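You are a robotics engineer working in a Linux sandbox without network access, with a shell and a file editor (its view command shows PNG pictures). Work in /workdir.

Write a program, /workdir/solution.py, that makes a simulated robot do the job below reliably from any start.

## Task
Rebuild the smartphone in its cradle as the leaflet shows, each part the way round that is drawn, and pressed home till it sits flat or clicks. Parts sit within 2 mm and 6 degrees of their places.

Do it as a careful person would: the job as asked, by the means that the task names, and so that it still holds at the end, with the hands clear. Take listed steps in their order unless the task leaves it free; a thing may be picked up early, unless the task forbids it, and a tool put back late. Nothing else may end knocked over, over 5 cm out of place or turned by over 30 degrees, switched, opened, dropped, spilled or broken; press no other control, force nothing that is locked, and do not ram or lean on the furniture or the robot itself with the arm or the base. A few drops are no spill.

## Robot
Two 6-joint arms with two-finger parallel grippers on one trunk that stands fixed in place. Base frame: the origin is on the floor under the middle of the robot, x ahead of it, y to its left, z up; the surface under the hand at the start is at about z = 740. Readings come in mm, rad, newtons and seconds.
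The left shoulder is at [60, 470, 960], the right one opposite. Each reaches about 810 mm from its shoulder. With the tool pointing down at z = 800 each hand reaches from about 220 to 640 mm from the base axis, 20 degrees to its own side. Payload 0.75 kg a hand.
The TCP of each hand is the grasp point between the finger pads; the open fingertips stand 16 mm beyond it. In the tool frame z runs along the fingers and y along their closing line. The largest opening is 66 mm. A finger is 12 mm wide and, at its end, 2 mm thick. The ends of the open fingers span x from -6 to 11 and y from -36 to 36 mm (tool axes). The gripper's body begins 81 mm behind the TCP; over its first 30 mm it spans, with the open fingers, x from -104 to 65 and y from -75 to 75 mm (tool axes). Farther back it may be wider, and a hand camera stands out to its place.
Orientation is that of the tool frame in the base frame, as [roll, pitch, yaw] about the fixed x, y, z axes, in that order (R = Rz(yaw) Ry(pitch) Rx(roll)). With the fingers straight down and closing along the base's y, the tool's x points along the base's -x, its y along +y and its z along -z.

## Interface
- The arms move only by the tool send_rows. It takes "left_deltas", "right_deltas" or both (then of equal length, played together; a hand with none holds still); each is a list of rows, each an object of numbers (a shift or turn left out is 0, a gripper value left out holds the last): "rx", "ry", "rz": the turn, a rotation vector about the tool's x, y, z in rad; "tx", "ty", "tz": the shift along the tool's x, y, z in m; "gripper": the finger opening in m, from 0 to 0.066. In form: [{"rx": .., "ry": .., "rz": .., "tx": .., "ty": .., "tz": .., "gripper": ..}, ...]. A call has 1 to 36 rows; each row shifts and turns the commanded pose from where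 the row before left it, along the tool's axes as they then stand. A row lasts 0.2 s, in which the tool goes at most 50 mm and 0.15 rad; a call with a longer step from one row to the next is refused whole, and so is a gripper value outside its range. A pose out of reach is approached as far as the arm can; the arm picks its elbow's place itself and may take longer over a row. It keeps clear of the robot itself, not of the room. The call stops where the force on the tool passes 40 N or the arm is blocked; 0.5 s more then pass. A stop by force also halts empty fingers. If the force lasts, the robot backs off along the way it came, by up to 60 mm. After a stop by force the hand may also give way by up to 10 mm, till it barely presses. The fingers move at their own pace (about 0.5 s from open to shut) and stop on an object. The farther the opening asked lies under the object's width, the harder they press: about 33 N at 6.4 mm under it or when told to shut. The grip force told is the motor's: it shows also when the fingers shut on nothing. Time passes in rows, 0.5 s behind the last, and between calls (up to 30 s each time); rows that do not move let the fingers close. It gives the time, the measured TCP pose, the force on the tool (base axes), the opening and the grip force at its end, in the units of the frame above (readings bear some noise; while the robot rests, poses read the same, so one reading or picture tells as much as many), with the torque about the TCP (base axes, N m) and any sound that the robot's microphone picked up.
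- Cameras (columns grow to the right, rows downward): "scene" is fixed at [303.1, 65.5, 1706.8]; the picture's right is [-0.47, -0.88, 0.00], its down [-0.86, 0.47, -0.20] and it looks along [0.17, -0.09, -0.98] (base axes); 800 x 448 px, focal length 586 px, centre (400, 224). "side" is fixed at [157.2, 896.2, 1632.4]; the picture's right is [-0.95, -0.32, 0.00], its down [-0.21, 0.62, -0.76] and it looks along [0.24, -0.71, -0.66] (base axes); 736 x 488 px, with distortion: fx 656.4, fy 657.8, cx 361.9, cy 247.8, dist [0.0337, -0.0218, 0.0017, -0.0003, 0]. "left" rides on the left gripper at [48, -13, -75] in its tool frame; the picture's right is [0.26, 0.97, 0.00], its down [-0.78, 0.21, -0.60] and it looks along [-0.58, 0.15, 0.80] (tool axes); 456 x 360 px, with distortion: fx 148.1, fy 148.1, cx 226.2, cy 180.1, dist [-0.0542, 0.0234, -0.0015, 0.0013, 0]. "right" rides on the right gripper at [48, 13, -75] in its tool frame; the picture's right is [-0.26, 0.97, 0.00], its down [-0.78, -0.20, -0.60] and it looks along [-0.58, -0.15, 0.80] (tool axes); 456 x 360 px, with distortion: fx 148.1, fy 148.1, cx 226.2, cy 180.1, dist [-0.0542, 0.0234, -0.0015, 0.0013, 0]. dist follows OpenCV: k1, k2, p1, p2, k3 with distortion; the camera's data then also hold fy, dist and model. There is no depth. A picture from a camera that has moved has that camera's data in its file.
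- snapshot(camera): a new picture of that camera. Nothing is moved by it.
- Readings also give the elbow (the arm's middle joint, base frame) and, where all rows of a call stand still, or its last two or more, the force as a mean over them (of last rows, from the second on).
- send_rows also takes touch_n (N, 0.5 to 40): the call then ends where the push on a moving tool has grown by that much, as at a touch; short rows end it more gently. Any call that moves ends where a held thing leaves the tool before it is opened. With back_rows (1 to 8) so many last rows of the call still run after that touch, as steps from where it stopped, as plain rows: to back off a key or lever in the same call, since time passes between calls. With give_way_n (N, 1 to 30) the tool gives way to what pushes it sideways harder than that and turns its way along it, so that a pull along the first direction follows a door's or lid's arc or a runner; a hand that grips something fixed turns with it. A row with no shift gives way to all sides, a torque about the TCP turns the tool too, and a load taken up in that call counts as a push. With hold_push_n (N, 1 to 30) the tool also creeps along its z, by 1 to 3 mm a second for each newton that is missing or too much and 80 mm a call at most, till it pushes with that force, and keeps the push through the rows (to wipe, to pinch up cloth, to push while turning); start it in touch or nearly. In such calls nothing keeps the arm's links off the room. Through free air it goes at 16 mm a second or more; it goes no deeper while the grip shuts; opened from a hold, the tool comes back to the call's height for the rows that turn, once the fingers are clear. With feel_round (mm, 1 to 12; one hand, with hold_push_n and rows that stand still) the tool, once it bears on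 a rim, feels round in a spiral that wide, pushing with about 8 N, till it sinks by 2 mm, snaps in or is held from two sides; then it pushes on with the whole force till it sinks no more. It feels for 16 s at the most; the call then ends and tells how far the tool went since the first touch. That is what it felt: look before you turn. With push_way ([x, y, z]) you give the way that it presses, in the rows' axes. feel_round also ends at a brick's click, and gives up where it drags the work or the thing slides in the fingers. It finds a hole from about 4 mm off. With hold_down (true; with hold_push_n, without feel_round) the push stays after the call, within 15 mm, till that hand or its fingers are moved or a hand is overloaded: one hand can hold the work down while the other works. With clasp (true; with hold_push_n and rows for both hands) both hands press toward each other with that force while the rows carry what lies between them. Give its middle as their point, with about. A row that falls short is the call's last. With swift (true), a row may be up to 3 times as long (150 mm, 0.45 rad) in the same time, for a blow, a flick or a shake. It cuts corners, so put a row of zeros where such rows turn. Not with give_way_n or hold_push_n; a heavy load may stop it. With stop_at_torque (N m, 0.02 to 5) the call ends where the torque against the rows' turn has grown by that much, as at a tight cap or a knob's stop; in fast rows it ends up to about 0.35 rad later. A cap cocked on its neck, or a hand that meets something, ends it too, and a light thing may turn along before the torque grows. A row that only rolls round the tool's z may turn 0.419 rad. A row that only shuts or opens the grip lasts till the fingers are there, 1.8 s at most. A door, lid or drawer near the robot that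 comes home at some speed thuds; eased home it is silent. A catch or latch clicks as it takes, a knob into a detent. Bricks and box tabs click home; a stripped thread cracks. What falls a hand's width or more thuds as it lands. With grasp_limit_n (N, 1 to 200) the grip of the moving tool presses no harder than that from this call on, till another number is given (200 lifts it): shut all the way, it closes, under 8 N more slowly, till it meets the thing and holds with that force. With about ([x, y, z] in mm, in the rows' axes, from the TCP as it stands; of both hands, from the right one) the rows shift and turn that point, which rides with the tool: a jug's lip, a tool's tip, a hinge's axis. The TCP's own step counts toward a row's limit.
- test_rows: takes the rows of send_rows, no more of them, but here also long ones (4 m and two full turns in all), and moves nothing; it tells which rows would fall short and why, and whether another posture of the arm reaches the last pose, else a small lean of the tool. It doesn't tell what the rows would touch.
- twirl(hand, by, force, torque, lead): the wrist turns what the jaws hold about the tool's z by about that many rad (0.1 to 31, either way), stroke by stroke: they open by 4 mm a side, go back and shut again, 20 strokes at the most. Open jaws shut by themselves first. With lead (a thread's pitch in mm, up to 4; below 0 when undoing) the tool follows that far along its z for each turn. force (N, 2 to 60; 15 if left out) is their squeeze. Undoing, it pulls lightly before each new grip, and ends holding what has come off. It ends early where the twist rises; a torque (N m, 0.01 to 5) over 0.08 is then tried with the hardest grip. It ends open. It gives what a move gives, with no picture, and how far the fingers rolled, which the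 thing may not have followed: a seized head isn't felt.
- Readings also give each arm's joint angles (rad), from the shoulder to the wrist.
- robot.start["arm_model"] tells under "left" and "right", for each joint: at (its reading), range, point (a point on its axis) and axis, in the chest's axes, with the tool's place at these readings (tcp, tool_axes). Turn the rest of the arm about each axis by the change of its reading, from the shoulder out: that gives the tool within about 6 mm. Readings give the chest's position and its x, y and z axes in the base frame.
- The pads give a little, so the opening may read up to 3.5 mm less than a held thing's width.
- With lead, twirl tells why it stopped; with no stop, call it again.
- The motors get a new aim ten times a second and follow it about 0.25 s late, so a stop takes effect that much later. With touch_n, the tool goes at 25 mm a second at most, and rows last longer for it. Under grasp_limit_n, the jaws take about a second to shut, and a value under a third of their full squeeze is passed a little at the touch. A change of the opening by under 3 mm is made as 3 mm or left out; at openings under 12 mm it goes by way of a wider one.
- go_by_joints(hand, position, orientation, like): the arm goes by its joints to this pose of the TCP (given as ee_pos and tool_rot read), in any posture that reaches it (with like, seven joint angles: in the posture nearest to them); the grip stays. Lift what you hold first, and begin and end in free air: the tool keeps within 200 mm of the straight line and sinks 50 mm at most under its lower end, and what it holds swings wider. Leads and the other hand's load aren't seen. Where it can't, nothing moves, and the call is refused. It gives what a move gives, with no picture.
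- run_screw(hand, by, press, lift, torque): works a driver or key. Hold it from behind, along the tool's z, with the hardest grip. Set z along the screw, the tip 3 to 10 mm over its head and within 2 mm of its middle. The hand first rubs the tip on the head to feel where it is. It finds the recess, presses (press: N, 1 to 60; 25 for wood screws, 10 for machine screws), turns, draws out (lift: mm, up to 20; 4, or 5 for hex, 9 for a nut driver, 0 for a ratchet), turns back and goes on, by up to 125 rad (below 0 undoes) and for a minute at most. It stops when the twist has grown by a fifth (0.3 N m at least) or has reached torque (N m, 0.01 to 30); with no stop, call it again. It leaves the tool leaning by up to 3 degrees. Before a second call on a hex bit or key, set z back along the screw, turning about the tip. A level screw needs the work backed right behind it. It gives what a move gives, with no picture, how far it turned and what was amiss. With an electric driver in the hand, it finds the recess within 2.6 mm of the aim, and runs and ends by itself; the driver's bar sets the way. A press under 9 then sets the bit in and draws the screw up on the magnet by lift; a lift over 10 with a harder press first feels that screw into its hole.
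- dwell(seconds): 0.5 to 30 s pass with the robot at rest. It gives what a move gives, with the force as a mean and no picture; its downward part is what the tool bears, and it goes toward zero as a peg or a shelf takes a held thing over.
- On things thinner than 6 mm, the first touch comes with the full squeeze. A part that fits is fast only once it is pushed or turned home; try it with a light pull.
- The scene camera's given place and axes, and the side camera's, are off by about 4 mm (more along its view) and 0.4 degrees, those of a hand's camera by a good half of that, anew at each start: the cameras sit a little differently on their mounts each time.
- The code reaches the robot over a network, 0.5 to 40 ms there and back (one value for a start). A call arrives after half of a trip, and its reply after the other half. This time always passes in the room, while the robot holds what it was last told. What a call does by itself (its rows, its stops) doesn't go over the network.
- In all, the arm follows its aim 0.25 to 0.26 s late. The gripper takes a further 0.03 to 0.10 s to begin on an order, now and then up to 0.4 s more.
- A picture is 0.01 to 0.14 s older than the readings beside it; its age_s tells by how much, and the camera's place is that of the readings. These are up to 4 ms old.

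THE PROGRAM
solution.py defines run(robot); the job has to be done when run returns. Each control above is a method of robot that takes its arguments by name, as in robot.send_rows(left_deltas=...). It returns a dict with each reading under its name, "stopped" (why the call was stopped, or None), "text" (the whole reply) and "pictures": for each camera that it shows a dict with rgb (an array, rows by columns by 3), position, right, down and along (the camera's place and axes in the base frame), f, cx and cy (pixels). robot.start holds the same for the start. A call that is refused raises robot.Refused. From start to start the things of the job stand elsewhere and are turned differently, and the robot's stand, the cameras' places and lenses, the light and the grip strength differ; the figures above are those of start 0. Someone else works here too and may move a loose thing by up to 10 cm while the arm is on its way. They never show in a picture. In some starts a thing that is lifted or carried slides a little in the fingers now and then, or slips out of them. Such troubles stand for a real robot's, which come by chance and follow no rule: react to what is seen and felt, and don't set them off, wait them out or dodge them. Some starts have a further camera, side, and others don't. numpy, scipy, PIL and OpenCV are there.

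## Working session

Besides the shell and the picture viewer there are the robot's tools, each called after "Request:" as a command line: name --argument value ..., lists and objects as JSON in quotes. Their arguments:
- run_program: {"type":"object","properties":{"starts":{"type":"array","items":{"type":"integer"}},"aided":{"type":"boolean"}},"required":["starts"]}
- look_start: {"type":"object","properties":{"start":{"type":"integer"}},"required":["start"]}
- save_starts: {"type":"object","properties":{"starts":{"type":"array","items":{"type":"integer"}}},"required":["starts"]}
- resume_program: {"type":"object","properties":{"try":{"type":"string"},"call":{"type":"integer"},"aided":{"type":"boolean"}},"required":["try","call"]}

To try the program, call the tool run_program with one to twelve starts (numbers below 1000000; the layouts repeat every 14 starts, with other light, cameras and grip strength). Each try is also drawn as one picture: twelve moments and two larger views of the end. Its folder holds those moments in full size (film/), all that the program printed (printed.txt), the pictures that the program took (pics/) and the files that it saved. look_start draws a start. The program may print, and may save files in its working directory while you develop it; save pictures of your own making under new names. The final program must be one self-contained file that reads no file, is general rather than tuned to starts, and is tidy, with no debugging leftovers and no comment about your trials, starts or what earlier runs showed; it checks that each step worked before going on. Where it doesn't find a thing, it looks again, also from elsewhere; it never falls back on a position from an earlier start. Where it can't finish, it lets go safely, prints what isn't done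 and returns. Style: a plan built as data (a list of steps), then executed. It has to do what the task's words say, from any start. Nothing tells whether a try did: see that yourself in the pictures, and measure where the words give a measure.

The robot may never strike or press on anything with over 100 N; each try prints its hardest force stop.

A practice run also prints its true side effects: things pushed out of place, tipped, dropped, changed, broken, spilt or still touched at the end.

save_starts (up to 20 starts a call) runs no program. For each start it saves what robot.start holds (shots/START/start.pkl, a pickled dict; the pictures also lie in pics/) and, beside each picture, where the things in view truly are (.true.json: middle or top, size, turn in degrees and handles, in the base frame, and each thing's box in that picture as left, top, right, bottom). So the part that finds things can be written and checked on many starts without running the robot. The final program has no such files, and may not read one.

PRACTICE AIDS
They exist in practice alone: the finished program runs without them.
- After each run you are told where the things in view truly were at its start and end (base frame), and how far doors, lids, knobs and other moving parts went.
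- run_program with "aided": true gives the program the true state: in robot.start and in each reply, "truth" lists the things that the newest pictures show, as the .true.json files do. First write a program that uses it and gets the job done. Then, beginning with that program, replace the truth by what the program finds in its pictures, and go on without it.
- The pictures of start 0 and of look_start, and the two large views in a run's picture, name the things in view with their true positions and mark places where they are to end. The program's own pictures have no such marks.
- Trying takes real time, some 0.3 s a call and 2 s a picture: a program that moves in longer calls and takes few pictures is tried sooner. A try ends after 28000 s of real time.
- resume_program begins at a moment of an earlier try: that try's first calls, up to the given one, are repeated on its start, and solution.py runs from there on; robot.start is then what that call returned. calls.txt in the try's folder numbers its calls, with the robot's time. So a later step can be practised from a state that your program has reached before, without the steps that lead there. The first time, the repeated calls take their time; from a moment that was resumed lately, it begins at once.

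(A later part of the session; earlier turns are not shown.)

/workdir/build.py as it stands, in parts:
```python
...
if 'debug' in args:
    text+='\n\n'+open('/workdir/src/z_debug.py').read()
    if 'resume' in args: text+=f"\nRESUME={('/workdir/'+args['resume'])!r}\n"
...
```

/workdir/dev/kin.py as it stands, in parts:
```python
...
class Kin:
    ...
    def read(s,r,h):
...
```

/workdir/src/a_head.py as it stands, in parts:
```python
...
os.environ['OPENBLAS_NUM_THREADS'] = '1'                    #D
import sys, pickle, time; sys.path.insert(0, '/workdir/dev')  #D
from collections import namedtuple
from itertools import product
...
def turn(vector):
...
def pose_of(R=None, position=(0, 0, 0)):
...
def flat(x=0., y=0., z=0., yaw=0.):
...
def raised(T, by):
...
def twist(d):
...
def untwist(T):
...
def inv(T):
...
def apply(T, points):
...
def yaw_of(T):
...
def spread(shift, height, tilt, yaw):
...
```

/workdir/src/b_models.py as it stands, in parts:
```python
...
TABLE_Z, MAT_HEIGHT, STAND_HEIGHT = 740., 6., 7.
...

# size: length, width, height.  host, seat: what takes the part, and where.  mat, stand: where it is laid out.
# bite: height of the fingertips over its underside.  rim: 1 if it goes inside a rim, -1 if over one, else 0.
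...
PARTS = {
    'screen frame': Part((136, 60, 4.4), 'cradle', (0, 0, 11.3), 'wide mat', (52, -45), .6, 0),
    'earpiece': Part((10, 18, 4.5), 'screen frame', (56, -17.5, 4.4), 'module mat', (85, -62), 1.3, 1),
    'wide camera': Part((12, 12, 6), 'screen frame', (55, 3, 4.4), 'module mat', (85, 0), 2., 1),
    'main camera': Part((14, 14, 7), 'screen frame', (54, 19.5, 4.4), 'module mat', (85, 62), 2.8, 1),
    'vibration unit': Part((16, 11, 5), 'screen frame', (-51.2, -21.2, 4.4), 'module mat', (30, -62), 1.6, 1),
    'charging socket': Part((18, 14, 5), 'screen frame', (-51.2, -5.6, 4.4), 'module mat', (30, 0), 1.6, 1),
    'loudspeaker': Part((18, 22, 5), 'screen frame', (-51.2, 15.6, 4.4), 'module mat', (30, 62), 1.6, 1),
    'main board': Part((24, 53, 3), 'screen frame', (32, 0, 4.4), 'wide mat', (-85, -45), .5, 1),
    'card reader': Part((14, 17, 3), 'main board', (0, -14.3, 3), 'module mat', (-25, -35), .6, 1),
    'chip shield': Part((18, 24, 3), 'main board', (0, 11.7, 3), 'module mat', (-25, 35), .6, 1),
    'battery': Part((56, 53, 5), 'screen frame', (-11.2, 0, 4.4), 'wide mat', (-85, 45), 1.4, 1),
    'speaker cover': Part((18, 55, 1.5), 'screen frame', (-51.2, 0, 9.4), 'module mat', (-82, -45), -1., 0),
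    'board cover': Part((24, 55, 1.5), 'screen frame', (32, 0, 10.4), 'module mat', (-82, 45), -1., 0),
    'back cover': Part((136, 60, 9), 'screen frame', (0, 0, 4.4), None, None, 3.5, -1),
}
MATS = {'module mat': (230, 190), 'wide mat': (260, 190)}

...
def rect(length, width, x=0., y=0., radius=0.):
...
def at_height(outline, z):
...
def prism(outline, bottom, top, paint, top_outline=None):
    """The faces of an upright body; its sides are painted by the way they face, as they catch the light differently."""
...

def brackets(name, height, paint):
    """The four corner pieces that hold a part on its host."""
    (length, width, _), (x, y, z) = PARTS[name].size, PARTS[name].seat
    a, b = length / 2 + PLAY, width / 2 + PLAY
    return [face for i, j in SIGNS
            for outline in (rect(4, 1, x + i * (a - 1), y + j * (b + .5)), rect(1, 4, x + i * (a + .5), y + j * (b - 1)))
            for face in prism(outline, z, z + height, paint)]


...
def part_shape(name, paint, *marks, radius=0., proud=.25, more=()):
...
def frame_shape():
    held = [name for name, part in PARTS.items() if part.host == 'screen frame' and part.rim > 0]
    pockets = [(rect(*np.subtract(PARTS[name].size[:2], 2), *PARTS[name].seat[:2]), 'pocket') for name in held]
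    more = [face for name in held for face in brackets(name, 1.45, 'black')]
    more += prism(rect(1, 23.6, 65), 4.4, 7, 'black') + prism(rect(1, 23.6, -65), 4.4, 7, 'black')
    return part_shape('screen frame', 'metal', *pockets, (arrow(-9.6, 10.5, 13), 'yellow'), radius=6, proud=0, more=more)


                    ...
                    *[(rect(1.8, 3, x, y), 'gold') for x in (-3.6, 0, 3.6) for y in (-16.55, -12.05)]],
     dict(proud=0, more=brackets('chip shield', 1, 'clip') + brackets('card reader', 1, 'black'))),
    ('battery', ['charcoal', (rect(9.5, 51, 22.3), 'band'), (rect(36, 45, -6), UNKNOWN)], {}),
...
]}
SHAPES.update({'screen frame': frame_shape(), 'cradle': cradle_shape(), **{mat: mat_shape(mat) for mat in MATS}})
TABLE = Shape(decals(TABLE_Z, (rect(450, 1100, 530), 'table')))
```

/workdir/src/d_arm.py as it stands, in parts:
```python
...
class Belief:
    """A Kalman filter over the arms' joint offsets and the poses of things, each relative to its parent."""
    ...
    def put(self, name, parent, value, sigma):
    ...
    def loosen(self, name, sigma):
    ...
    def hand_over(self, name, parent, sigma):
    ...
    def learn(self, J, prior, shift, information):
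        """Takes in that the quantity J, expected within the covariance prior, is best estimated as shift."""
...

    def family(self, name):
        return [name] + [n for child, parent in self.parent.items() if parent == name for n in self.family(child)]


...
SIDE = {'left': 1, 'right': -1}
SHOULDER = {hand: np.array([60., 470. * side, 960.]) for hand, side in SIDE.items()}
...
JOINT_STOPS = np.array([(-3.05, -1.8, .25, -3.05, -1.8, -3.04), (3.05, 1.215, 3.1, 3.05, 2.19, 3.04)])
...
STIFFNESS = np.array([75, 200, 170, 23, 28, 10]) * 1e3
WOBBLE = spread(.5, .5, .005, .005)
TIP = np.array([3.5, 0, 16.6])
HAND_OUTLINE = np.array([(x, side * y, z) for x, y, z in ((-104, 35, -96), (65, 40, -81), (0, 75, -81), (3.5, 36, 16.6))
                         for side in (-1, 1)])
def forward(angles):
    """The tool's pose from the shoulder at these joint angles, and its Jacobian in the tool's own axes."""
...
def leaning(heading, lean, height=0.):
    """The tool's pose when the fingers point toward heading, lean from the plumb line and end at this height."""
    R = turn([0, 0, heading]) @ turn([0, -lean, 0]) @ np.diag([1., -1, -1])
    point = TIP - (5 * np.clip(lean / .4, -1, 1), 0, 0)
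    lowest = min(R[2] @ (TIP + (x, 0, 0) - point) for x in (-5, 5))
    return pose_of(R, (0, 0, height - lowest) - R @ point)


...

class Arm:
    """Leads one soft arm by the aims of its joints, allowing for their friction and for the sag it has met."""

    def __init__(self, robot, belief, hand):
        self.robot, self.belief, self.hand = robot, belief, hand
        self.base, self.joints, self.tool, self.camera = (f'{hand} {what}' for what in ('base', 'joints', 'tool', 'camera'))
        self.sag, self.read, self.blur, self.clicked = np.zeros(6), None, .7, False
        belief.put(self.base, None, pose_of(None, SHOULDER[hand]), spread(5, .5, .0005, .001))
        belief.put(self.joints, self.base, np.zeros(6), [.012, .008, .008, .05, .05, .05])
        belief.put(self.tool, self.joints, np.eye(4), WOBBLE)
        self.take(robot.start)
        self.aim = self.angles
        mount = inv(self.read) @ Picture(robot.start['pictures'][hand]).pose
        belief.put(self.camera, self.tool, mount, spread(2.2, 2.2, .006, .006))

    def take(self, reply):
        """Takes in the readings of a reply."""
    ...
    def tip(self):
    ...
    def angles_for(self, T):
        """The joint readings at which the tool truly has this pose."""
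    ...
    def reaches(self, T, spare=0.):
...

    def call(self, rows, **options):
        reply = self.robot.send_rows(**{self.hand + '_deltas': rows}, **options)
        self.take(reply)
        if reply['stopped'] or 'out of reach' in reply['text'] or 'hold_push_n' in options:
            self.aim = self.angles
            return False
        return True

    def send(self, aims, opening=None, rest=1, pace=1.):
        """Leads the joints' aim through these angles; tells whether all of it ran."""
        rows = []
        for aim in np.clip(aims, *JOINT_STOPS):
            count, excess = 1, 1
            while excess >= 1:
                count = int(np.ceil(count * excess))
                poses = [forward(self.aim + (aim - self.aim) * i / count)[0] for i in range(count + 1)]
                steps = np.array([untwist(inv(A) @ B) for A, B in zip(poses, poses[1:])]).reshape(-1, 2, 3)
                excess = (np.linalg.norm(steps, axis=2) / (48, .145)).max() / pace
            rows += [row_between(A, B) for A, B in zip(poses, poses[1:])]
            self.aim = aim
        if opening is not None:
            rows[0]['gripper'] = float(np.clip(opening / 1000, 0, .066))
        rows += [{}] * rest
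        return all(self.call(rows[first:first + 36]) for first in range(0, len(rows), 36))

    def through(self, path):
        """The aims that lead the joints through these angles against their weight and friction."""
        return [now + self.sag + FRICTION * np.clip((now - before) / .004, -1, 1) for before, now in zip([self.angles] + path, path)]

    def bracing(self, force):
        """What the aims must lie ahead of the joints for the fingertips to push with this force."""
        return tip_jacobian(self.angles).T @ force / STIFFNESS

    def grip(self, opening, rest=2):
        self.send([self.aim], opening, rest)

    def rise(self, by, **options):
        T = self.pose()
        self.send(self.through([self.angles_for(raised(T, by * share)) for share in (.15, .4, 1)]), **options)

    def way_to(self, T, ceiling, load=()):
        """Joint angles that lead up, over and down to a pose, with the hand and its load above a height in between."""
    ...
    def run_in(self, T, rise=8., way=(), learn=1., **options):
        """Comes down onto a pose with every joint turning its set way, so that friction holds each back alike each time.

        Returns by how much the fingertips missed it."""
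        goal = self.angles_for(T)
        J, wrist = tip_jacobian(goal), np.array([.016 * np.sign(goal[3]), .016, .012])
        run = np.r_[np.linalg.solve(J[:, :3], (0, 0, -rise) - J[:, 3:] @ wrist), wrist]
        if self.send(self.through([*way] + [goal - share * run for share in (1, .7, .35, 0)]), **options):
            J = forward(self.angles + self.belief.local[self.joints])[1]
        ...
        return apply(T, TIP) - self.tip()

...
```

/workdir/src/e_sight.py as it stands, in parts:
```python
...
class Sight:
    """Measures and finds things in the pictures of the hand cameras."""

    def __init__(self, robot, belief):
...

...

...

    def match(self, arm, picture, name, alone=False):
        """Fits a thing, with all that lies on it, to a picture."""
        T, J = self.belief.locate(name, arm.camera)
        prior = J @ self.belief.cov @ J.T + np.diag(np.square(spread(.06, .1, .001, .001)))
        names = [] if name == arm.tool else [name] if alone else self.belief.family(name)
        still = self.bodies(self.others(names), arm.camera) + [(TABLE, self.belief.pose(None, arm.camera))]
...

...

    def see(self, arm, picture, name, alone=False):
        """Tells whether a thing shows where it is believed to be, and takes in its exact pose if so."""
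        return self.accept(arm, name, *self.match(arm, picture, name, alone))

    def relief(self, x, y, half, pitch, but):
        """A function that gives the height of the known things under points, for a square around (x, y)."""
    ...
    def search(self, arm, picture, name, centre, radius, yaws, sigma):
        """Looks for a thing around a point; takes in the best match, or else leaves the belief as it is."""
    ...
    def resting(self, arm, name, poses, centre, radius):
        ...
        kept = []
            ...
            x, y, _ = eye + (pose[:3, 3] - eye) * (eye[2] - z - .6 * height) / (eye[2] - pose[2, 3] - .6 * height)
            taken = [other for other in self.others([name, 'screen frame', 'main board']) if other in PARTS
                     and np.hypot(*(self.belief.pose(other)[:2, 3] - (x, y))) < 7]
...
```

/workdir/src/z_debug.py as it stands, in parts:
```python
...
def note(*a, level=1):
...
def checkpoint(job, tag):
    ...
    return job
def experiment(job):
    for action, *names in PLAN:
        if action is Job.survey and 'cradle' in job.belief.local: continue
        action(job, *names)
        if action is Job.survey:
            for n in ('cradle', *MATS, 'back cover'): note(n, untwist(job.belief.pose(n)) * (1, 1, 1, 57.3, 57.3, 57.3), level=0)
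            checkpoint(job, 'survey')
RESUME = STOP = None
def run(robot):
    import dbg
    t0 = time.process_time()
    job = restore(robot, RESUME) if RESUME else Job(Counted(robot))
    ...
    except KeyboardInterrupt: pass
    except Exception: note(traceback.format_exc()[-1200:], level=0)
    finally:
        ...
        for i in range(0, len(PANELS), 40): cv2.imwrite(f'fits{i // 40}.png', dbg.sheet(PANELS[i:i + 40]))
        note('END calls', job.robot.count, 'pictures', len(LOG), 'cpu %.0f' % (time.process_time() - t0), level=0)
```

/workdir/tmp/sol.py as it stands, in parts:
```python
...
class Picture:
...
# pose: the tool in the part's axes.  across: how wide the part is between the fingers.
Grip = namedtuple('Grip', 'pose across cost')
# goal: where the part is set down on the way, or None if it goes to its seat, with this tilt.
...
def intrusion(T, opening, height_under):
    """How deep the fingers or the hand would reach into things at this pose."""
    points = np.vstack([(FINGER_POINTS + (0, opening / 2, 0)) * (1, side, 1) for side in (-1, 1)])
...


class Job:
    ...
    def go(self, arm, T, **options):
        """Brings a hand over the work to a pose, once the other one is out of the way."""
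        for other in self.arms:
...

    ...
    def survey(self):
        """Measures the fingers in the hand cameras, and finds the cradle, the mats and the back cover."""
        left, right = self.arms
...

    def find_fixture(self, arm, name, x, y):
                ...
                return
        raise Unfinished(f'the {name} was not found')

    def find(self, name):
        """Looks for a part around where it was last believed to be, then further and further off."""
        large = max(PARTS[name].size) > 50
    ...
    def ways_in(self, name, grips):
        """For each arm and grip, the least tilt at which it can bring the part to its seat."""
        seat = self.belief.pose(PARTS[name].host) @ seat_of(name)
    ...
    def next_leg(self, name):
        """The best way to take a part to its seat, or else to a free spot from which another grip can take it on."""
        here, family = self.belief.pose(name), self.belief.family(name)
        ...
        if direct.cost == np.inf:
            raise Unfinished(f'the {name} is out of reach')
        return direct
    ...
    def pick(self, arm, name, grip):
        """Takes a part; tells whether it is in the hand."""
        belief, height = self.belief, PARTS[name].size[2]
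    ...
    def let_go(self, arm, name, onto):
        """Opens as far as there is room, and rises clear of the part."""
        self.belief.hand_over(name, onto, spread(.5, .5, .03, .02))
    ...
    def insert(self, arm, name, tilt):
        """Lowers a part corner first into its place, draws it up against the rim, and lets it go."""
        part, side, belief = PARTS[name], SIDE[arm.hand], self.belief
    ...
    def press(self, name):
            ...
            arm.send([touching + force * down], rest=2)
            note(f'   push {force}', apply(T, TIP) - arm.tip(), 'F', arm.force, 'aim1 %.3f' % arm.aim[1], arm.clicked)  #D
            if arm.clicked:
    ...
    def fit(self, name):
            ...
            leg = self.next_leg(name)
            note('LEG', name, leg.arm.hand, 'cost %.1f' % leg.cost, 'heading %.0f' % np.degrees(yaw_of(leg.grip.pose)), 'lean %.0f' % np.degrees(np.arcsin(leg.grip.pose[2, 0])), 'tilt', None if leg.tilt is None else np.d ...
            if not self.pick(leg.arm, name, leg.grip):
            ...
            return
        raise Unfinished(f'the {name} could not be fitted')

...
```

```bash
cd /workdir
python3 - <<'E'
import re
def sub(path, old, new):
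    s = open(path).read()
    assert s.count(old) == 1, (path, old, s.count(old))
    open(path, 'w').write(s.replace(old, new))
p = 'src/b_models.py'
s = open(p).read()
a, b = s.index('# size: length'), s.index("MATS = {")
s = s[:a] + '''# How a part enters its place, along x and y.  inset: how far inside its place the leading corner comes down.
# rise: how much higher the opposite edges are.  hover: the corner's height.  slack: how far it may be off.
Entry = namedtuple('Entry', 'inset rise hover slack')
NEST = Entry((0, 0), (0, 0), -1.5, (.8, .8))
POCKET = Entry((1.6, 1.6), (1.1, 1.1), -1.5, (1., 1.))
ON_TOP = Entry((0, 0), (0, 0), 1.5, (.5, .5))
OVER = Entry((0, -1.6), (0, 6.), 2.5, (.4, 1.))

# size: length, width, height.  host, seat: what takes the part, and where.  mat, stand: where it is laid out.
# bite: height of the fingertips over its underside.  period: the turn in degrees after which it looks the same.
Part = namedtuple('Part', 'size host seat mat stand bite period entry clicks')
FRAME = 'screen frame'
PARTS = {
    FRAME: Part((136, 60, 4.4), 'cradle', (0, 0, 11.3), 'wide mat', (52, -45), .6, 360, NEST, False),
    'earpiece': Part((10, 18, 4.5), FRAME, (56, -17.5, 4.4), 'module mat', (85, -62), 1.3, 180, POCKET, False),
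    'wide camera': Part((12, 12, 6), FRAME, (55, 3, 4.4), 'module mat', (85, 0), 2.4, 90, POCKET, True),
    'main camera': Part((14, 14, 7), FRAME, (54, 19.5, 4.4), 'module mat', (85, 62), 2.8, 90, POCKET, True),
    'vibration unit': Part((16, 11, 5), FRAME, (-51.2, -21.2, 4.4), 'module mat', (30, -62), 1.6, 180, POCKET, False),
    'charging socket': Part((18, 14, 5), FRAME, (-51.2, -5.6, 4.4), 'module mat', (30, 0), 1.6, 360, POCKET, True),
    'loudspeaker': Part((18, 22, 5), FRAME, (-51.2, 15.6, 4.4), 'module mat', (30, 62), 1.6, 180, POCKET, False),
    'main board': Part((24, 53, 2), FRAME, (32, 0, 4.4), 'wide mat', (-85, -45), .2, 360, POCKET, False),
    'card reader': Part((14, 17, 3), 'main board', (0, -14.3, 2), 'module mat', (-25, -35), .5, 180, POCKET, True),
    'chip shield': Part((18, 24, 3), 'main board', (0, 11.7, 2), 'module mat', (-25, 35), .5, 180, POCKET, True),
    'battery': Part((56, 53, 4.6), FRAME, (-11.2, 0, 4.4), 'wide mat', (-85, 45), 1.2, 360, POCKET, False),
    'speaker cover': Part((18, 55, 1.5), FRAME, (-51.2, 0, 9.7), 'module mat', (-82, -45), -2.5, 180, ON_TOP, True),
    'board cover': Part((24, 55, 1.5), FRAME, (32, 0, 9.7), 'module mat', (-82, 45), -2.5, 180, ON_TOP, True),
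    'back cover': Part((136, 60, 9), FRAME, (0, 0, 4.4), None, None, 4., 360, OVER, True),
}
''' + s[b:]
s = s.replace("part.host == 'screen frame' and part.rim > 0", "part.host == FRAME and part.entry is POCKET")
s = s.replace("part_shape('screen frame', 'metal'", "part_shape(FRAME, 'metal'").replace("{'screen frame': frame_shape()", "{FRAME: frame_shape()")
s = s.replace("brackets('chip shield', 1, 'clip') + brackets('card reader', 1, 'black')", "brackets('chip shield', 'clip') + brackets('card reader', 'black')")
s = s.replace("brackets(name, 1.45, 'black')", "brackets(name, 'black')").replace("def brackets(name, height, paint)", "def brackets(name, paint)").replace("prism(outline, z, z + height, paint)]", "prism(outline, z, z + 1.45, paint)]")
open(p, 'w').write(s)

p = 'src/d_arm.py'
sub(p, "point = TIP - (5 * np.clip(lean / .4, -1, 1), 0, 0)\n    lowest = min(R[2] @ (TIP + (x, 0, 0) - point) for x in (-5, 5))",
       "point = TIP - (5 * np.clip(lean / .4, -1, 1), 0, 0)\n    lowest = min(R[2] @ (TIP + (x, 0, 0) - point) for x in (-6, 6))")
sub(p, "class Arm:\n", "class Dropped(Exception):\n    pass\n\n\nclass Arm:\n")
sub(p, "self.sag, self.read, self.blur, self.clicked = np.zeros(6), None, .7, False", "self.sag, self.read, self.blur, self.clicked, self.holding = np.zeros(6), None, .7, False, 0.")
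s = open(p).read()
a, b = s.index("    def call(self"), s.index("    def through(")
s = s[:a] + '''    def call(self, rows, **options):
        reply = self.robot.send_rows(**{self.hand + '_deltas': rows}, **options)
        self.take(reply)
        ran = not reply['stopped'] and 'out of reach' not in reply['text']
        if not ran:
            self.aim = self.angles
        if self.holding and ('left the tool' in reply['text'] or self.opening < self.holding - 3):
            self.holding = 0.
            raise Dropped
        return ran

    def send(self, aims, opening=None, rest=1, pace=1., **options):
        """Leads the joints' aim through these angles; tells whether all of it ran."""
        legs = []
        for aim in np.clip(aims, *JOINT_STOPS):
            start, count, excess = legs[-1][1] if legs else self.aim, 1, 1
            while excess >= 1:
                count = int(np.ceil(count * excess))
                stops = [start + (aim - start) * i / count for i in range(count + 1)]
                poses = [forward(angles)[0] for angles in stops]
                steps = np.array([untwist(inv(A) @ B) for A, B in zip(poses, poses[1:])]).reshape(-1, 2, 3)
                excess = (np.linalg.norm(steps, axis=2) / (48, .145)).max() / pace
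            legs += zip(map(row_between, poses, poses[1:]), stops[1:])
        if opening is not None:
            legs[0][0]['gripper'] = float(np.clip(opening / 1000, 0, .066))
        legs += [({}, legs[-1][1])] * rest
        for first in range(0, len(legs), 36):
            rows, stops = zip(*legs[first:first + 36])
            self.aim = stops[-1]
            if not self.call(list(rows), **options):
                return False
        return True

''' + s[b:]
a, b = s.index("    def grip(self"), s.index("    def rise(")
s = s[:a] + '''    def open(self, to, rest=2):
        self.holding = 0.
        self.send([self.aim], to, rest)

    def shut(self):
        self.send([self.aim], 0, rest=7, grasp_limit_n=SQUEEZE)

''' + s[b:]
a = s.index("        if self.send(self.through([*way]")
s = s[:a] + '''        ran = self.send(self.through([*way] + [goal - share * run for share in (1, .7, .35, 0)]), **options)
        miss = apply(T, TIP) - self.tip()
        if ran and self.reaches(T, -.03):
            J = forward(self.angles + self.belief.local[self.joints])[1]
            share = learn if len(way) or np.linalg.norm(miss) < 3.5 else learn / 3
            self.sag = np.clip(self.sag + share * np.linalg.solve(J, untwist(inv(self.pose()) @ T)), -.05, .05)
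        note(f'   run t={self.time} miss', miss, T[:3, :3] @ untwist(inv(self.pose()) @ T)[3:] * 1e3, 'F', self.force, 'sag', (self.sag * 1e3).round(), 'q', self.angles, level=2)  #D
        return miss

    def settle(self, T, aside, height, rise=8., tries=10):
        """Runs in till the fingertips are within these distances of a pose, allowing a little more each time."""
        for i in range(tries):
            miss = self.run_in(T, rise, learn=.4 if i else .7) / (1 + .08 * i)
            if np.hypot(*miss[:2]) < aside and abs(miss[2]) < height:
                return True
        return False
'''
s = s.replace("WOBBLE = spread", "SQUEEZE = 16\nWOBBLE = spread")
open(p, 'w').write(s)

p = 'src/e_sight.py'
sub(p, "def match(self, arm, picture, name, alone=False):\n        \"\"\"Fits a thing, with all that lies on it, to a picture.\"\"\"",
       "def match(self, arm, picture, name, without=()):\n        \"\"\"Fits a thing, with what lies on it, to a picture.\"\"\"")
sub(p, "names = [] if name == arm.tool else [name] if alone else self.belief.family(name)", "names = [] if name == arm.tool else self.belief.family(name, without)")
sub(p, "def see(self, arm, picture, name, alone=False):", "def see(self, arm, picture, name, without=()):")
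sub(p, "*self.match(arm, picture, name, alone))", "*self.match(arm, picture, name, without))")
sub(p, "[name, 'screen frame', 'main board']", "[name, FRAME, 'main board']")
sub('src/d_arm.py', '''    def family(self, name):
        return [name] + [n for child, parent in self.parent.items() if parent == name for n in self.family(child)]''',
'''    def family(self, name, without=()):
        children = [child for child, parent in self.parent.items() if parent == name and child not in without]
        return [name] + [member for child in children for member in self.family(child, without)]''')
sub('src/a_head.py', "from collections import namedtuple", "from collections import Counter, namedtuple")
E
cat > src/f_job.py <<'E'
# ------------------------------------------------------------------------------------------------ the job

LEANS = {36: .5, 28: 0, 20: 1, 10: 4}
CEILING, RELAY_COST = 785., 6.
PARKING = {hand: flat(370, 340 * side, 900) @ leaning(0, .35) for hand, side in SIDE.items()}
FINGER_POINTS = np.array([(x + k * grown_x, y + k * grown_y, 16.6 - k * 31.6)
                          for k in (0, .05, .1, .16, .23, .3, .4, .6, 1)
                          for x, grown_x in ((-2.5, -7), (3.5, 0), (9.5, 6.3)) for y, grown_y in ((0, 2.8), (2, 11))])

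# pose: the tool in the part's axes.  across: how wide the part is between the fingers.
Grip = namedtuple('Grip', 'pose across cost')
# spot: where the part is set down on the way, or None if it goes to its seat, with this tilt.
Leg = namedtuple('Leg', 'cost arm grip spot tilt')


class Unfinished(Exception):
    pass


def seat_of(name):
    return flat(*PARTS[name].seat)


def outline_of(name):
    return at_height(rect(*PARTS[name].size[:2]), 0)


def grips_for(name, lowest_bite):
    (length, width, height), bite = PARTS[name].size, max(PARTS[name].bite, lowest_bite)
    for quarter, (lean, cost) in product(range(4), LEANS.items()):
        across = length if quarter % 2 else width
        if across <= 60:
            yield Grip(leaning(quarter * np.pi / 2, np.radians(lean), bite), across, cost + 8 * (height < 2.5 and across < width))


def leading_corner(name, side):
    return np.array([-1, side, 0]) * PARTS[name].size / 2


def entering(name, side, tilt):
    """The part's pose from its seat as it enters: the corner toward the arm goes first."""
    part, corner = PARTS[name], leading_corner(name, side)
    pitch, roll = np.maximum(tilt, np.divide(part.entry.rise, part.size[:2]))
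    R = turn([-side * roll, -pitch, 0])
    return pose_of(R, corner - R @ corner - np.sign(corner) * (*part.entry.inset, 0) + (0, 0, max(part.entry.hover, 0)))


def intrusion(T, opening, height_under):
    """How deep the fingers or the hand would reach into things at this pose."""
    fingers = apply(T, np.vstack([(FINGER_POINTS + (0, opening / 2, 0)) * (1, side, 1) for side in (-1, 1)]))
    hand = apply(T, HAND_OUTLINE[:-2])
    return max((height_under(fingers) - fingers[:, 2]).max(), (np.maximum(height_under(hand), TABLE_Z + 20) + 6 - hand[:, 2]).max(), 0)


class Job:
    def __init__(self, robot):
        self.robot, self.belief = robot, Belief()
        self.arms = [Arm(robot, self.belief, hand) for hand in SIDE]
        self.sight = Sight(robot, self.belief)
        self.home, self.pressed, self.setbacks, self.out = set(), set(), Counter(), set(SIDE)

    # ---------------------------------------------------------------- getting about

    def held_by(self, arm):
        return [name for name in PARTS if self.belief.parent.get(name) == arm.tool]

    def park(self, arm):
        if arm.hand in self.out:
            arm.send(arm.through(arm.way_to(PARKING[arm.hand], CEILING + 25)))
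            self.out.remove(arm.hand)

    def go(self, arm, T, **options):
        """Brings a hand over the work to a pose, once the other one is out of the way."""
        self.park(self.arms[arm is self.arms[0]])
        self.out.add(arm.hand)
        load = [apply(self.belief.local[name], outline_of(name)) for name in self.held_by(arm)]
        far = np.hypot(*(apply(T, TIP) - arm.tip())[:2]) > 25 or np.abs(arm.angles_for(T) - arm.angles).max() > .3
        arm.run_in(T, way=arm.way_to(raised(T, 8), CEILING, load) if far else [], **options)

    def look_from(self, arm, x, y, z):
        views = [flat(x, y, z) @ leaning(heading * SIDE[arm.hand], lean) for lean in (.6, .4) for heading in (0, -.3, -.6, -1.2, .5)]
        self.go(arm, next((T for T in views if arm.reaches(T)), views[2]), opening=66)
        return self.sight.picture(arm)

    def nearer_arm(self, y):
        """The arm for work at this y; near the middle, the one that is out already."""
        return max(self.arms, key=lambda arm: y * SIDE[arm.hand] + 50 * (arm.hand in self.out))

    # ---------------------------------------------------------------- finding things

    def survey(self):
        """Measures the fingers in the hand cameras, and finds the cradle, the mats and the back cover."""
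        left, right = self.arms
        for arm in self.arms:
            picture = Picture(self.robot.start['pictures'][arm.hand])
            picture.image[..., 1:] = 0
            self.belief.learn(*self.sight.match(arm, picture, arm.tool)[1])
        self.find_fixture(left, 'cradle', 540, 20)
        self.find_fixture(left, 'wide mat', 500, 220)
        self.belief.put('back cover', None, flat(500, 230, TABLE_Z), spread(50, 5, .1, 1))
        self.find('back cover')
        self.find_fixture(right, 'module mat', 500, -180)

    def find_fixture(self, arm, name, x, y):
        sigma, level = spread(10, .2, .001, .1), TABLE_Z + MAT_HEIGHT
        self.belief.put(name, None, flat(x, y, level), sigma)
        for part in PARTS:
            if PARTS[part].mat == name:
                self.belief.put(part, name, flat(*PARTS[part].stand, STAND_HEIGHT), spread(.5, .15, .004, .01))
        for dx, dy in ((-25, 0), (-60, 50), (-60, -50), (-100, 0)):
            picture = self.look_from(arm, x + dx, y + dy + 40 * SIDE[arm.hand] * (name == 'cradle'), 870)
            if self.sight.search(arm, picture, name, (x, y, level), 140, np.radians(np.arange(-32, 33, 4)), sigma):
                self.sight.see(arm, picture, name)
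                self.sight.see(arm, picture, arm.tool)
                return
        raise Unfinished(f'the {name} was not found')

    def find(self, name):
        """Looks for a part around where it was last believed to be, then further and further off."""
        part, last = PARTS[name], self.belief.pose(name)
        large = max(part.size) > 100
        (x, y), z, step = last[:2, 3], *((870, 130) if large else (805, 80))
        yaws = yaw_of(last) + np.radians(np.arange(-part.period / 2, part.period / 2, 7.5 if max(part.size) > 50 else 15))
        places = {(np.clip(x + i * step, 400, 560), np.clip(y + j * step, -380, 420)) for i, j in product(range(-1, 2), range(-2, 3))}
        for px, py in sorted(places, key=lambda place: np.hypot((4 if large else 1) * (place[0] - x), place[1] - y)):
            arm = self.nearer_arm(py)
            picture = self.look_from(arm, px - 15, py, z)
            self.take_bearings(arm, picture, [name])
            if self.sight.search(arm, picture, name, (px, py, TABLE_Z + 4 + 8 * (not large)), 1.5 * step, yaws, spread(4, 2.5, .05, .15)):
                note('FOUND', name, untwist(self.belief.pose(name)) * (1, 1, 1, 57.3, 57.3, 57.3), level=0)  #D
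                return
        raise Unfinished(f'the {name} was not found')

    def take_bearings(self, arm, picture, doubtful):
        """Measures the nearest of the large things, and the phone if it is near, which tells where the camera is."""
        def distance(name):
            return np.linalg.norm(self.belief.pose(name)[:3, 3] - arm.tip())

        self.sight.see(arm, picture, min((name for name in ('cradle', *MATS) if name in self.belief.local), key=distance), doubtful)
        for host in (FRAME, 'main board'):
            if host in self.home and host not in doubtful and distance(host) < 130:
                if host == FRAME or any(PARTS[name].host == host for name in doubtful):
                    self.sight.see(arm, picture, host, doubtful)

    def measure(self, arm, picture, name):
        """Tells whether a part shows at or near the pose at which it is believed to be."""
        if self.sight.see(arm, picture, name):
            return True
        self.belief.loosen(name, spread(3, 1.5, .1, .15))
        return self.sight.see(arm, picture, name)

    def check(self, arm, name):
        picture = self.sight.picture(arm)
        self.take_bearings(arm, picture, [name])
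        seen = self.measure(arm, picture, name)
        note('   OFFSET', name, self.offset(name) * (1, 1, 1, 1e3, 1e3, 1e3), level=1 if np.abs(self.offset(name)).max() < 10 else 3)  #D
        return seen

    def inspect(self, *names):
        """Measures parts in the phone from above and from two sides, and looks for those that aren't there."""
        x, y, _ = np.mean([self.place_of(name)[:3, 3] for name in names], 0)
        arm, sightings = self.nearer_arm(y), Counter()
        for name in names:
            self.belief.put(name, PARTS[name].host, seat_of(name), spread(1.5, 1, .06, .06 if max(PARTS[name].size) < 100 else .02))
        for dx, dy in ((-8, 0), (-75, -10), (-45, 70)):
            picture = self.look_from(arm, x + dx, y + dy * SIDE[arm.hand], 795)
            self.take_bearings(arm, picture, names)
            sightings.update(name for name in names if self.measure(arm, picture, name))
        for name in names:
            note('  INSPECT', name, sightings[name], self.offset(name) * (1, 1, 1, 1e3, 1e3, 1e3), 'misfit', np.array(self.misfit(name)), level=0)  #D
            if sightings[name] < 2:
                self.find(name)

    def place_of(self, name):
        return self.belief.pose(PARTS[name].host) @ seat_of(name)

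    def offset(self, name):
        return untwist(inv(self.place_of(name)) @ self.belief.pose(name))

    def misfit(self, name):
        """How far the part's corners are aside of their places, and above them, at the most."""
        moved = apply(twist(self.offset(name)), outline_of(name)) - outline_of(name)
        return np.hypot(*moved[:, :2].T).max(), moved[:, 2].max()

    # ---------------------------------------------------------------- choosing how to carry

    def surroundings(self, name, pose):
        return self.sight.relief(*pose[:2, 3], 180, .6, self.belief.family(name))

    def ways_in(self, name, grips):
        """For each arm and grip, the least tilt at which it can bring the part to its seat."""
        place = self.place_of(name)
        height_under = self.surroundings(name, place)
        for arm, grip in product(self.arms, grips):
            across_x = abs(grip.pose[0, 1]) > .7
            for degrees in range(0, 27, 2):
                tilt = np.radians([degrees, 0] if across_x else [0, degrees])
                T = place @ entering(name, SIDE[arm.hand], tilt) @ grip.pose
                if arm.reaches(T) and arm.reaches(raised(T, 40)):
                    cost = grip.cost + .5 * degrees + 2 * intrusion(T, grip.across + 2, height_under) + 3 * (not arm.reaches(T, .06))
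                    yield Leg(cost + self.setbacks[name, arm.hand, grip.across], arm, grip, None, tilt)
                    break

    def next_leg(self, name):
        """The best way to take a part to its seat, or else to a free spot from which another grip can take it on."""
        here = self.belief.pose(name)
        height_under = self.surroundings(name, here)

        def pick_cost(arm, grip):
            T = here @ grip.pose
            reached = arm.reaches(T, .015) and arm.reaches(raised(T, 40))
            return 2 * intrusion(T, min(grip.across + 4, 66), height_under) if reached else np.inf

        overhanging = self.belief.parent[name] in (PARTS[name].mat or FRAME, FRAME)
        grips = list(grips_for(name, -np.inf if overhanging else .1))
        legs = [leg._replace(cost=leg.cost + pick_cost(leg.arm, leg.grip)) for leg in self.ways_in(name, grips)]
        if min((leg.cost for leg in legs), default=np.inf) > RELAY_COST:
            onward = sorted(self.ways_in(name, list(grips_for(name, .1))), key=lambda leg: leg.cost)
            picks = [Leg(grip.cost + pick_cost(arm, grip) + self.setbacks[name, arm.hand, grip.across], arm, grip, None, None)
                     for arm, grip in product(self.arms, grips)]
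            picks = sorted((pick for pick in picks if pick.cost < np.inf), key=lambda pick: pick.cost)
            for awkwardness, spot in self.free_spots(name):
                first, second = (next((leg for leg in options[:8] if leg.arm.reaches(spot @ leg.grip.pose, .07)), None)
                                 for options in (picks, onward))
                if first:
                    legs.append(first._replace(cost=first.cost + RELAY_COST + awkwardness + (second.cost if second else 50), spot=spot))
        best = min(legs, key=lambda leg: leg.cost, default=None)
        if best is None or best.cost == np.inf:
            raise Unfinished(f'the {name} is out of reach')
        return best

    def free_spots(self, name):
        """Poses on the table between the arms with room for the part and the fingers, each with how awkward it is."""
        length, width, _ = PARTS[name].size
        height_under = self.sight.relief(430, 0, 280, 2, self.belief.family(name))
        grid = np.array([(x, y, 0) for x, y in product(np.linspace(-.5, .5, 31), repeat=2)])
        room = grid * (length + (16 if length > 60 else 36), width + 36, 0)
        for x, y, yaw in product(range(380, 461, 20), range(-160, 161, 20), np.radians(np.arange(-120, 121, 30))):
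            heights = height_under(apply(flat(x, y, 0, yaw), room))
            if np.abs(heights - TABLE_Z).max() < 1:
                yield np.hypot(x - 410, y) / 200 + abs(yaw) / 2, flat(x, y, TABLE_Z, yaw)

    # ---------------------------------------------------------------- carrying

    def pick(self, arm, name, grip):
        """Takes a part; tells whether it is in the hand."""
        belief, height = self.belief, PARTS[name].size[2]
        planned = belief.pose(name)
        height_under, clear = self.surroundings(name, planned), height - min(PARTS[name].bite, 0)
        openings = np.minimum(grip.across + np.array([12, 8, 6, 4]), 66)
        opening = min(openings, key=lambda o: round(intrusion(planned @ grip.pose, o + 2, height_under)))
        self.go(arm, raised(planned @ grip.pose, clear + 22), opening=min(grip.across + 30, 66))
        for above in (clear + 5, None):
            if not self.check(arm, name):
                self.find(name)
                return False
            if np.abs(untwist(inv(planned) @ belief.pose(name)) / (8, 8, 8, .2, .2, .2)).max() > 1:
                return False
            if above:
                arm.settle(raised(belief.pose(name) @ grip.pose, above), 1.5, 1.5, tries=3)
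        arm.open(opening, rest=0)
        T = belief.pose(name) @ grip.pose
        arm.settle(raised(T, clear + 3), 1., 1.5, tries=4)
        if arm.settle(T, .9, .5, rise=clear + 3, tries=12):
            note('   at', apply(T, TIP) - arm.tip(), 'opening', opening)  #D
            arm.shut()
        note('   shut', apply(T, TIP) - arm.tip(), 'width', arm.opening, 'of', grip.across, level=1 if -1.6 < arm.opening - grip.across < .5 else 0)  #D
        if not -2.2 < arm.opening - grip.across < 1:
            self.setbacks[name, arm.hand, grip.across] += 1.5
            arm.open(opening)
            arm.rise(25, pace=.5)
            belief.loosen(name, spread(3, 1, .05, .15))
            return False
        belief.hand_over(name, arm.tool, spread(.7, .4, .03, .02))
        belief.local[name][1, 3] = 0
        self.home.discard(name)
        self.pressed.discard(name)
        arm.holding = arm.opening
        arm.rise(25, pace=.5)
        return True

    def let_go(self, arm, name, onto):
        """Opens as far as there is room, and rises clear of the part."""
        self.belief.hand_over(name, onto, spread(.5, .5, .03, .02))
        height_under = self.surroundings(name, self.belief.pose(name))
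        room = min((10, 7, 5, 3.5), key=lambda by: round(intrusion(raised(arm.pose(), .7), arm.opening + by + 1.5, height_under)))
        note('   room', room)  #D
        arm.open(arm.opening + room)
        arm.rise(16, pace=.5)

    def check_hold(self, arm, name):
        """Measures how the part sits between the fingers now."""
        self.belief.loosen(name, spread(.8, .8, .05, .05))
        return self.check(arm, name)

    def set_down(self, arm, name, spot):
        def goal():
            T = spot @ inv(self.belief.local[name])
            return raised(T, max(spot[2, 3] - apply(T, FINGER_POINTS)[:, 2].min(), 0))

        self.go(arm, raised(goal(), 12))
        self.check_hold(arm, name)
        arm.run_in(raised(goal(), 4), learn=.7)
        arm.run_in(raised(goal(), -1), learn=0)
        self.let_go(arm, name, None)
        x, y, _ = self.belief.local[name][:3, 3]
        self.belief.put(name, None, flat(x, y, spot[2, 3], yaw_of(self.belief.local[name])), spread(2, .3, .003, .06))

    def insert(self, arm, name, tilt):
        """Lowers a part corner first into its place, draws it up against the rim, and lets it go."""
        part, side, belief = PARTS[name], SIDE[arm.hand], self.belief
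        entry, corner, pose = part.entry, leading_corner(name, side), entering(name, side, tilt)
        sink = min(entry.hover, 0)

        def goal():
            return self.place_of(name) @ pose @ inv(belief.local[name])

        def stray():
            return apply(twist(self.offset(name)), corner) - corner

        self.go(arm, raised(goal(), 18))
        self.check_hold(arm, name)
        arm.settle(raised(goal(), 8), 1., 1.5, tries=3)
        self.check_hold(arm, name)
        for i in range(14):
            if sink:
                arm.run_in(raised(goal(), 4), rise=6, learn=.5)
            arm.run_in(raised(goal(), sink), learn=0 if sink else .4)
            miss = stray() - (apply(pose, corner) - corner)
            note('   down', self.offset(name) * (1, 1, 1, 1e3, 1e3, 1e3), 'miss', miss, level=2)  #D
            if np.all(np.abs(miss) < (1 + .06 * i) * np.array([*entry.slack, 2 if sink else .8])):
                break
        note('   down', i, self.offset(name) * (1, 1, 1, 1e3, 1e3, 1e3), 'corner', stray())  #D
        toward = np.sign(corner) * np.sign((*entry.inset, 0))
        if toward.any():
            axes, start = self.place_of(name)[:3, :3], raised(arm.pose(), sink)
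            path = [arm.angles_for(pose_of(None, axes @ (toward - stray()) * (share, share, 0)) @ start) for share in (.3, .7, 1)]
            push = arm.bracing(axes @ toward + (0, 0, sink))
            arm.send([aim + share * push for aim, share in zip(arm.through(path), (.5, .8, 1))], rest=2)
            note('   drag', self.offset(name) * (1, 1, 1, 1e3, 1e3, 1e3), 'corner', stray(), 'F', arm.force)  #D
            arm.send([arm.angles + arm.sag], rest=0)
            note('   ease', self.offset(name) * (1, 1, 1, 1e3, 1e3, 1e3), 'corner', stray(), 'F', arm.force)  #D
        self.let_go(arm, name, part.host)
        self.jolted(part.host)

    def jolted(self, name):
        """Allows for the play that a part and those under it have in their places."""
        while name in PARTS:
            self.belief.loosen(name, spread(.2, 0, 0, .002))
            name = PARTS[name].host

    def carry(self, name):
        """Takes a part one leg further; tells whether it has been put into the phone."""
        leg = self.next_leg(name)
        note('LEG', name, leg.arm.hand, 'cost %.1f' % leg.cost, 'heading %.0f' % np.degrees(yaw_of(leg.grip.pose)), 'lean %.0f' % np.degrees(np.arcsin(leg.grip.pose[2, 0])), *(('tilt', np.degrees(leg.tilt)) if leg.spot is None else ('to', untwist(leg.spot)[[0, 1, 5]])), level=0)  #D
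        try:
            if not self.pick(leg.arm, name, leg.grip):
                return False
            checkpoint(self, 'held ' + name)  #D
            if leg.spot is not None:
                self.set_down(leg.arm, name, leg.spot)
                return False
            self.insert(leg.arm, name, leg.tilt)
            self.setbacks[name, leg.arm.hand, leg.grip.across] += .5
            return True
        except Dropped:
            checkpoint(self, 'dropped ' + name)  #D
            self.belief.hand_over(name, None, spread(20, 20, .3, .5))
            leg.arm.rise(20)
            self.find(name)
            return False

    # ---------------------------------------------------------------- pressing

    def press(self, name):
        """Presses a part with the fingertips, spread if it is a wide one, harder and harder till it clicks."""
        part = PARTS[name]

        def touch(arm, lean):
            top = apply(self.belief.pose(name), (0, 0, part.size[2]))
            away = top - SHOULDER[arm.hand]
            return flat(*top) @ leaning(np.arctan2(away[1], away[0]) + .35 * SIDE[arm.hand], lean)

        arm, lean = min(product(self.arms, np.radians([30, 36, 42])),
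                        key=lambda c: max(c[0].angles_for(touch(*c))[1], 1.02) + .1 * c[1] - .03 * (c[0].hand in self.out))
        T = touch(arm, lean)
        self.go(arm, raised(T, 10), opening=.4 * part.size[1] if part.size[1] > 50 else 0)
        arm.settle(raised(T, 2), .8, 1.2, rise=6, tries=4)
        arm.clicked = False
        arm.run_in(raised(T, -1), rise=6, learn=0)
        touching, down = arm.aim, arm.bracing(np.array([0, 0, -1.]))
        for force in (6, 11, 16, 22, 27) if part.clicks else (6, 10):
            ran = arm.send([touching + force * down], rest=2)
            note(f'   push {force}', apply(T, TIP) - arm.tip(), 'F', arm.force, 'aim1 %.3f' % arm.aim[1], arm.clicked)  #D
            if arm.clicked or not ran:
                break
        if ran:
            arm.send([touching], rest=0)
        arm.rise(16, pace=.5)
        note('  PRESSED', name, force, arm.clicked, level=0)  #D
        self.jolted(part.host)
        self.pressed.add(name)

    # ---------------------------------------------------------------- steps

    def fit(self, name):
        """Carries and presses a part till the pictures show it home."""
        clicks, presses = PARTS[name].clicks, 0
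        for _ in range(14):
            aside, above = self.misfit(name)
            if aside < 1.2 and above < .75 and (name in self.pressed or not clicks):
                self.home.add(name)
                return
            if aside < (1.6 if clicks else .8) and above < 3.5 and presses < 1 + clicks:
                self.press(name)
                self.inspect(name)
                presses += 1
            elif self.carry(name):
                self.inspect(name)
                checkpoint(self, 'placed ' + name)  #D
                presses = 0
        self.home.discard(name)
        raise Unfinished(f'the {name} could not be fitted')

    def fit_row(self, *names):
        """Fits parts that lie side by side, the hardest to reach first, so that the hand needn't lean over a neighbour."""
        def distance(name):
            return min(np.linalg.norm(self.place_of(name)[:3, 3] - shoulder) for shoulder in SHOULDER.values())

        for name in sorted(names, key=distance, reverse=True):
            if name not in self.home:
                self.fit(name)
                checkpoint(self, 'done ' + name)  #D

    def confirm(self, *names):
        """Makes sure that parts which lie loose in their places have stayed there."""
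        self.inspect(*names)
        for name in names:
            self.fit(name)

    def withdraw(self):
        """Puts down what a hand still holds, and takes both hands away."""
        for arm in self.arms:
            for name in self.held_by(arm):
                spots = [spot for _, spot in self.free_spots(name) if arm.reaches(spot @ inv(self.belief.local[name]))]
                if spots:
                    self.set_down(arm, name, spots[0])
            self.park(arm)


PLAN = [
    (Job.survey,),
    (Job.fit_row, FRAME),
    (Job.fit_row, 'earpiece', 'wide camera', 'main camera'),
    (Job.confirm, 'earpiece'),
    (Job.fit_row, 'vibration unit', 'charging socket', 'loudspeaker'),
    (Job.confirm, 'vibration unit', 'loudspeaker'),
    (Job.fit_row, 'main board'),
    (Job.fit_row, 'card reader', 'chip shield'),
    (Job.confirm, 'main board'),
    (Job.fit_row, 'battery'),
    (Job.confirm, 'vibration unit', 'loudspeaker'),
    (Job.fit_row, 'speaker cover', 'board cover'),
    (Job.confirm, 'earpiece', 'battery'),
    (Job.fit_row, 'back cover'),
]


def run(robot):
    job = Job(robot)
    try:
        for action, *names in PLAN:
            action(job, *names)
    except (Unfinished, robot.Refused) as trouble:
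        print(f'Stopped: {trouble}. Not fitted:', ', '.join(name for name in PARTS if name not in job.home))
    job.withdraw()
E
python3 - <<'E'
p='/workdir/src/z_debug.py'
s=open(p).read()
a,b=s.index('def experiment(job):'),s.index('RESUME = STOP')
s=s[:a]+'''def experiment(job):
    for job.step in range(getattr(job, 'step', 0), len(PLAN)):
        action, *names = PLAN[job.step]
        if action is Job.survey and 'module mat' in job.belief.local: continue
        action(job, *names)
        if action is Job.survey:
            for n in ('cradle', *MATS, 'back cover'): note(n, untwist(job.belief.pose(n)) * (1, 1, 1, 57.3, 57.3, 57.3), level=1)
            checkpoint(job, 'survey')
    job.withdraw()
    note('FINISHED', level=-1)
'''+s[b:]
s=s.replace("note(traceback.format_exc()[-1200:], level=0)","note(traceback.format_exc()[-700:], level=-1)").replace("(time.process_time() - t0), level=0)","(time.process_time() - t0), level=-1)")
open(p,'w').write(s)
E
cat > tmp/plan.py <<'E'
import sys, json, pickle; sys.path.insert(0,'/workdir/dev')
from offline import *
class Fake:
    def __init__(s,start): s.start=start
CR={2:-53,5:-47,8:-47,4:-10,9:92}
for st in map(int,sys.argv[1:]):
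    job=Job(Fake(pickle.load(open(f'/workdir/shots/{st}/start.pkl','rb')))); b=job.belief
    T={}
    import glob
    for f in glob.glob(f'/workdir/shots/{st}/pics/*.true.json'):
        for t in json.load(open(f))['things']: T[t['name']]=t
    sg=spread(.1,.1,.001,.001)
    b.put('cradle',None,flat(540,CR.get(st%14,45),746),sg)
    for mat,ref,nm in (('module mat','wide camera','wide camera'),('wide mat',FRAME,FRAME)):
        t=T[nm]; P=flat(*t['centre'][:2],746,np.radians(t['yaw']+90))@flat(*-np.array(PARTS[ref].stand))
        b.put(mat,None,P,sg)
        for n,p in PARTS.items():
            if p.mat==mat: b.put(n,mat,flat(*p.stand,7),sg)
    t=T['back cover']; b.put('back cover',None,flat(*t['centre'][:2],t['centre'][2]-4.5,np.radians(t['yaw']+90)),sg)
    out=[f"S{st} y={CR.get(st%14,45)} back yaw {t['yaw']+90:.0f}"]
    t0=time.time()
    for action,*names in PLAN:
        if action is Job.fit_row:
            d=lambda n:min(np.linalg.norm(job.place_of(n)[:3,3]-s) for s in SHOULDER.values())
            for n in sorted(names,key=d,reverse=True):
                txt=''
                for i in range(4):
                    try: l=job.next_leg(n)
                    except Unfinished: txt+='FAIL'; break
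                    g=f"{l.arm.hand[0]}{np.degrees(yaw_of(l.grip.pose)):.0f}/{np.degrees(np.arcsin(l.grip.pose[2,0])):.0f}"
                    if l.spot is None: txt+=f"{g} t{np.degrees(l.tilt).max():.0f} c{l.cost:.0f}"; break
                    txt+=g+'>'+(str(untwist(l.spot)[[0,1,5]].round(1).tolist()) if max(PARTS[n].size)>100 else ''); b.put(n,None,l.spot,sg)
                b.put(n,PARTS[n].host,seat_of(n),sg); out.append(n[:2]+n.split()[-1][:3]+' '+txt)
    print(' | '.join(out),'%.0fs'%(time.time()-t0))
E
python3 tmp/plan.py 0 1 2 3 4 5 6 7 8 9 10 11 12 13
```

```text
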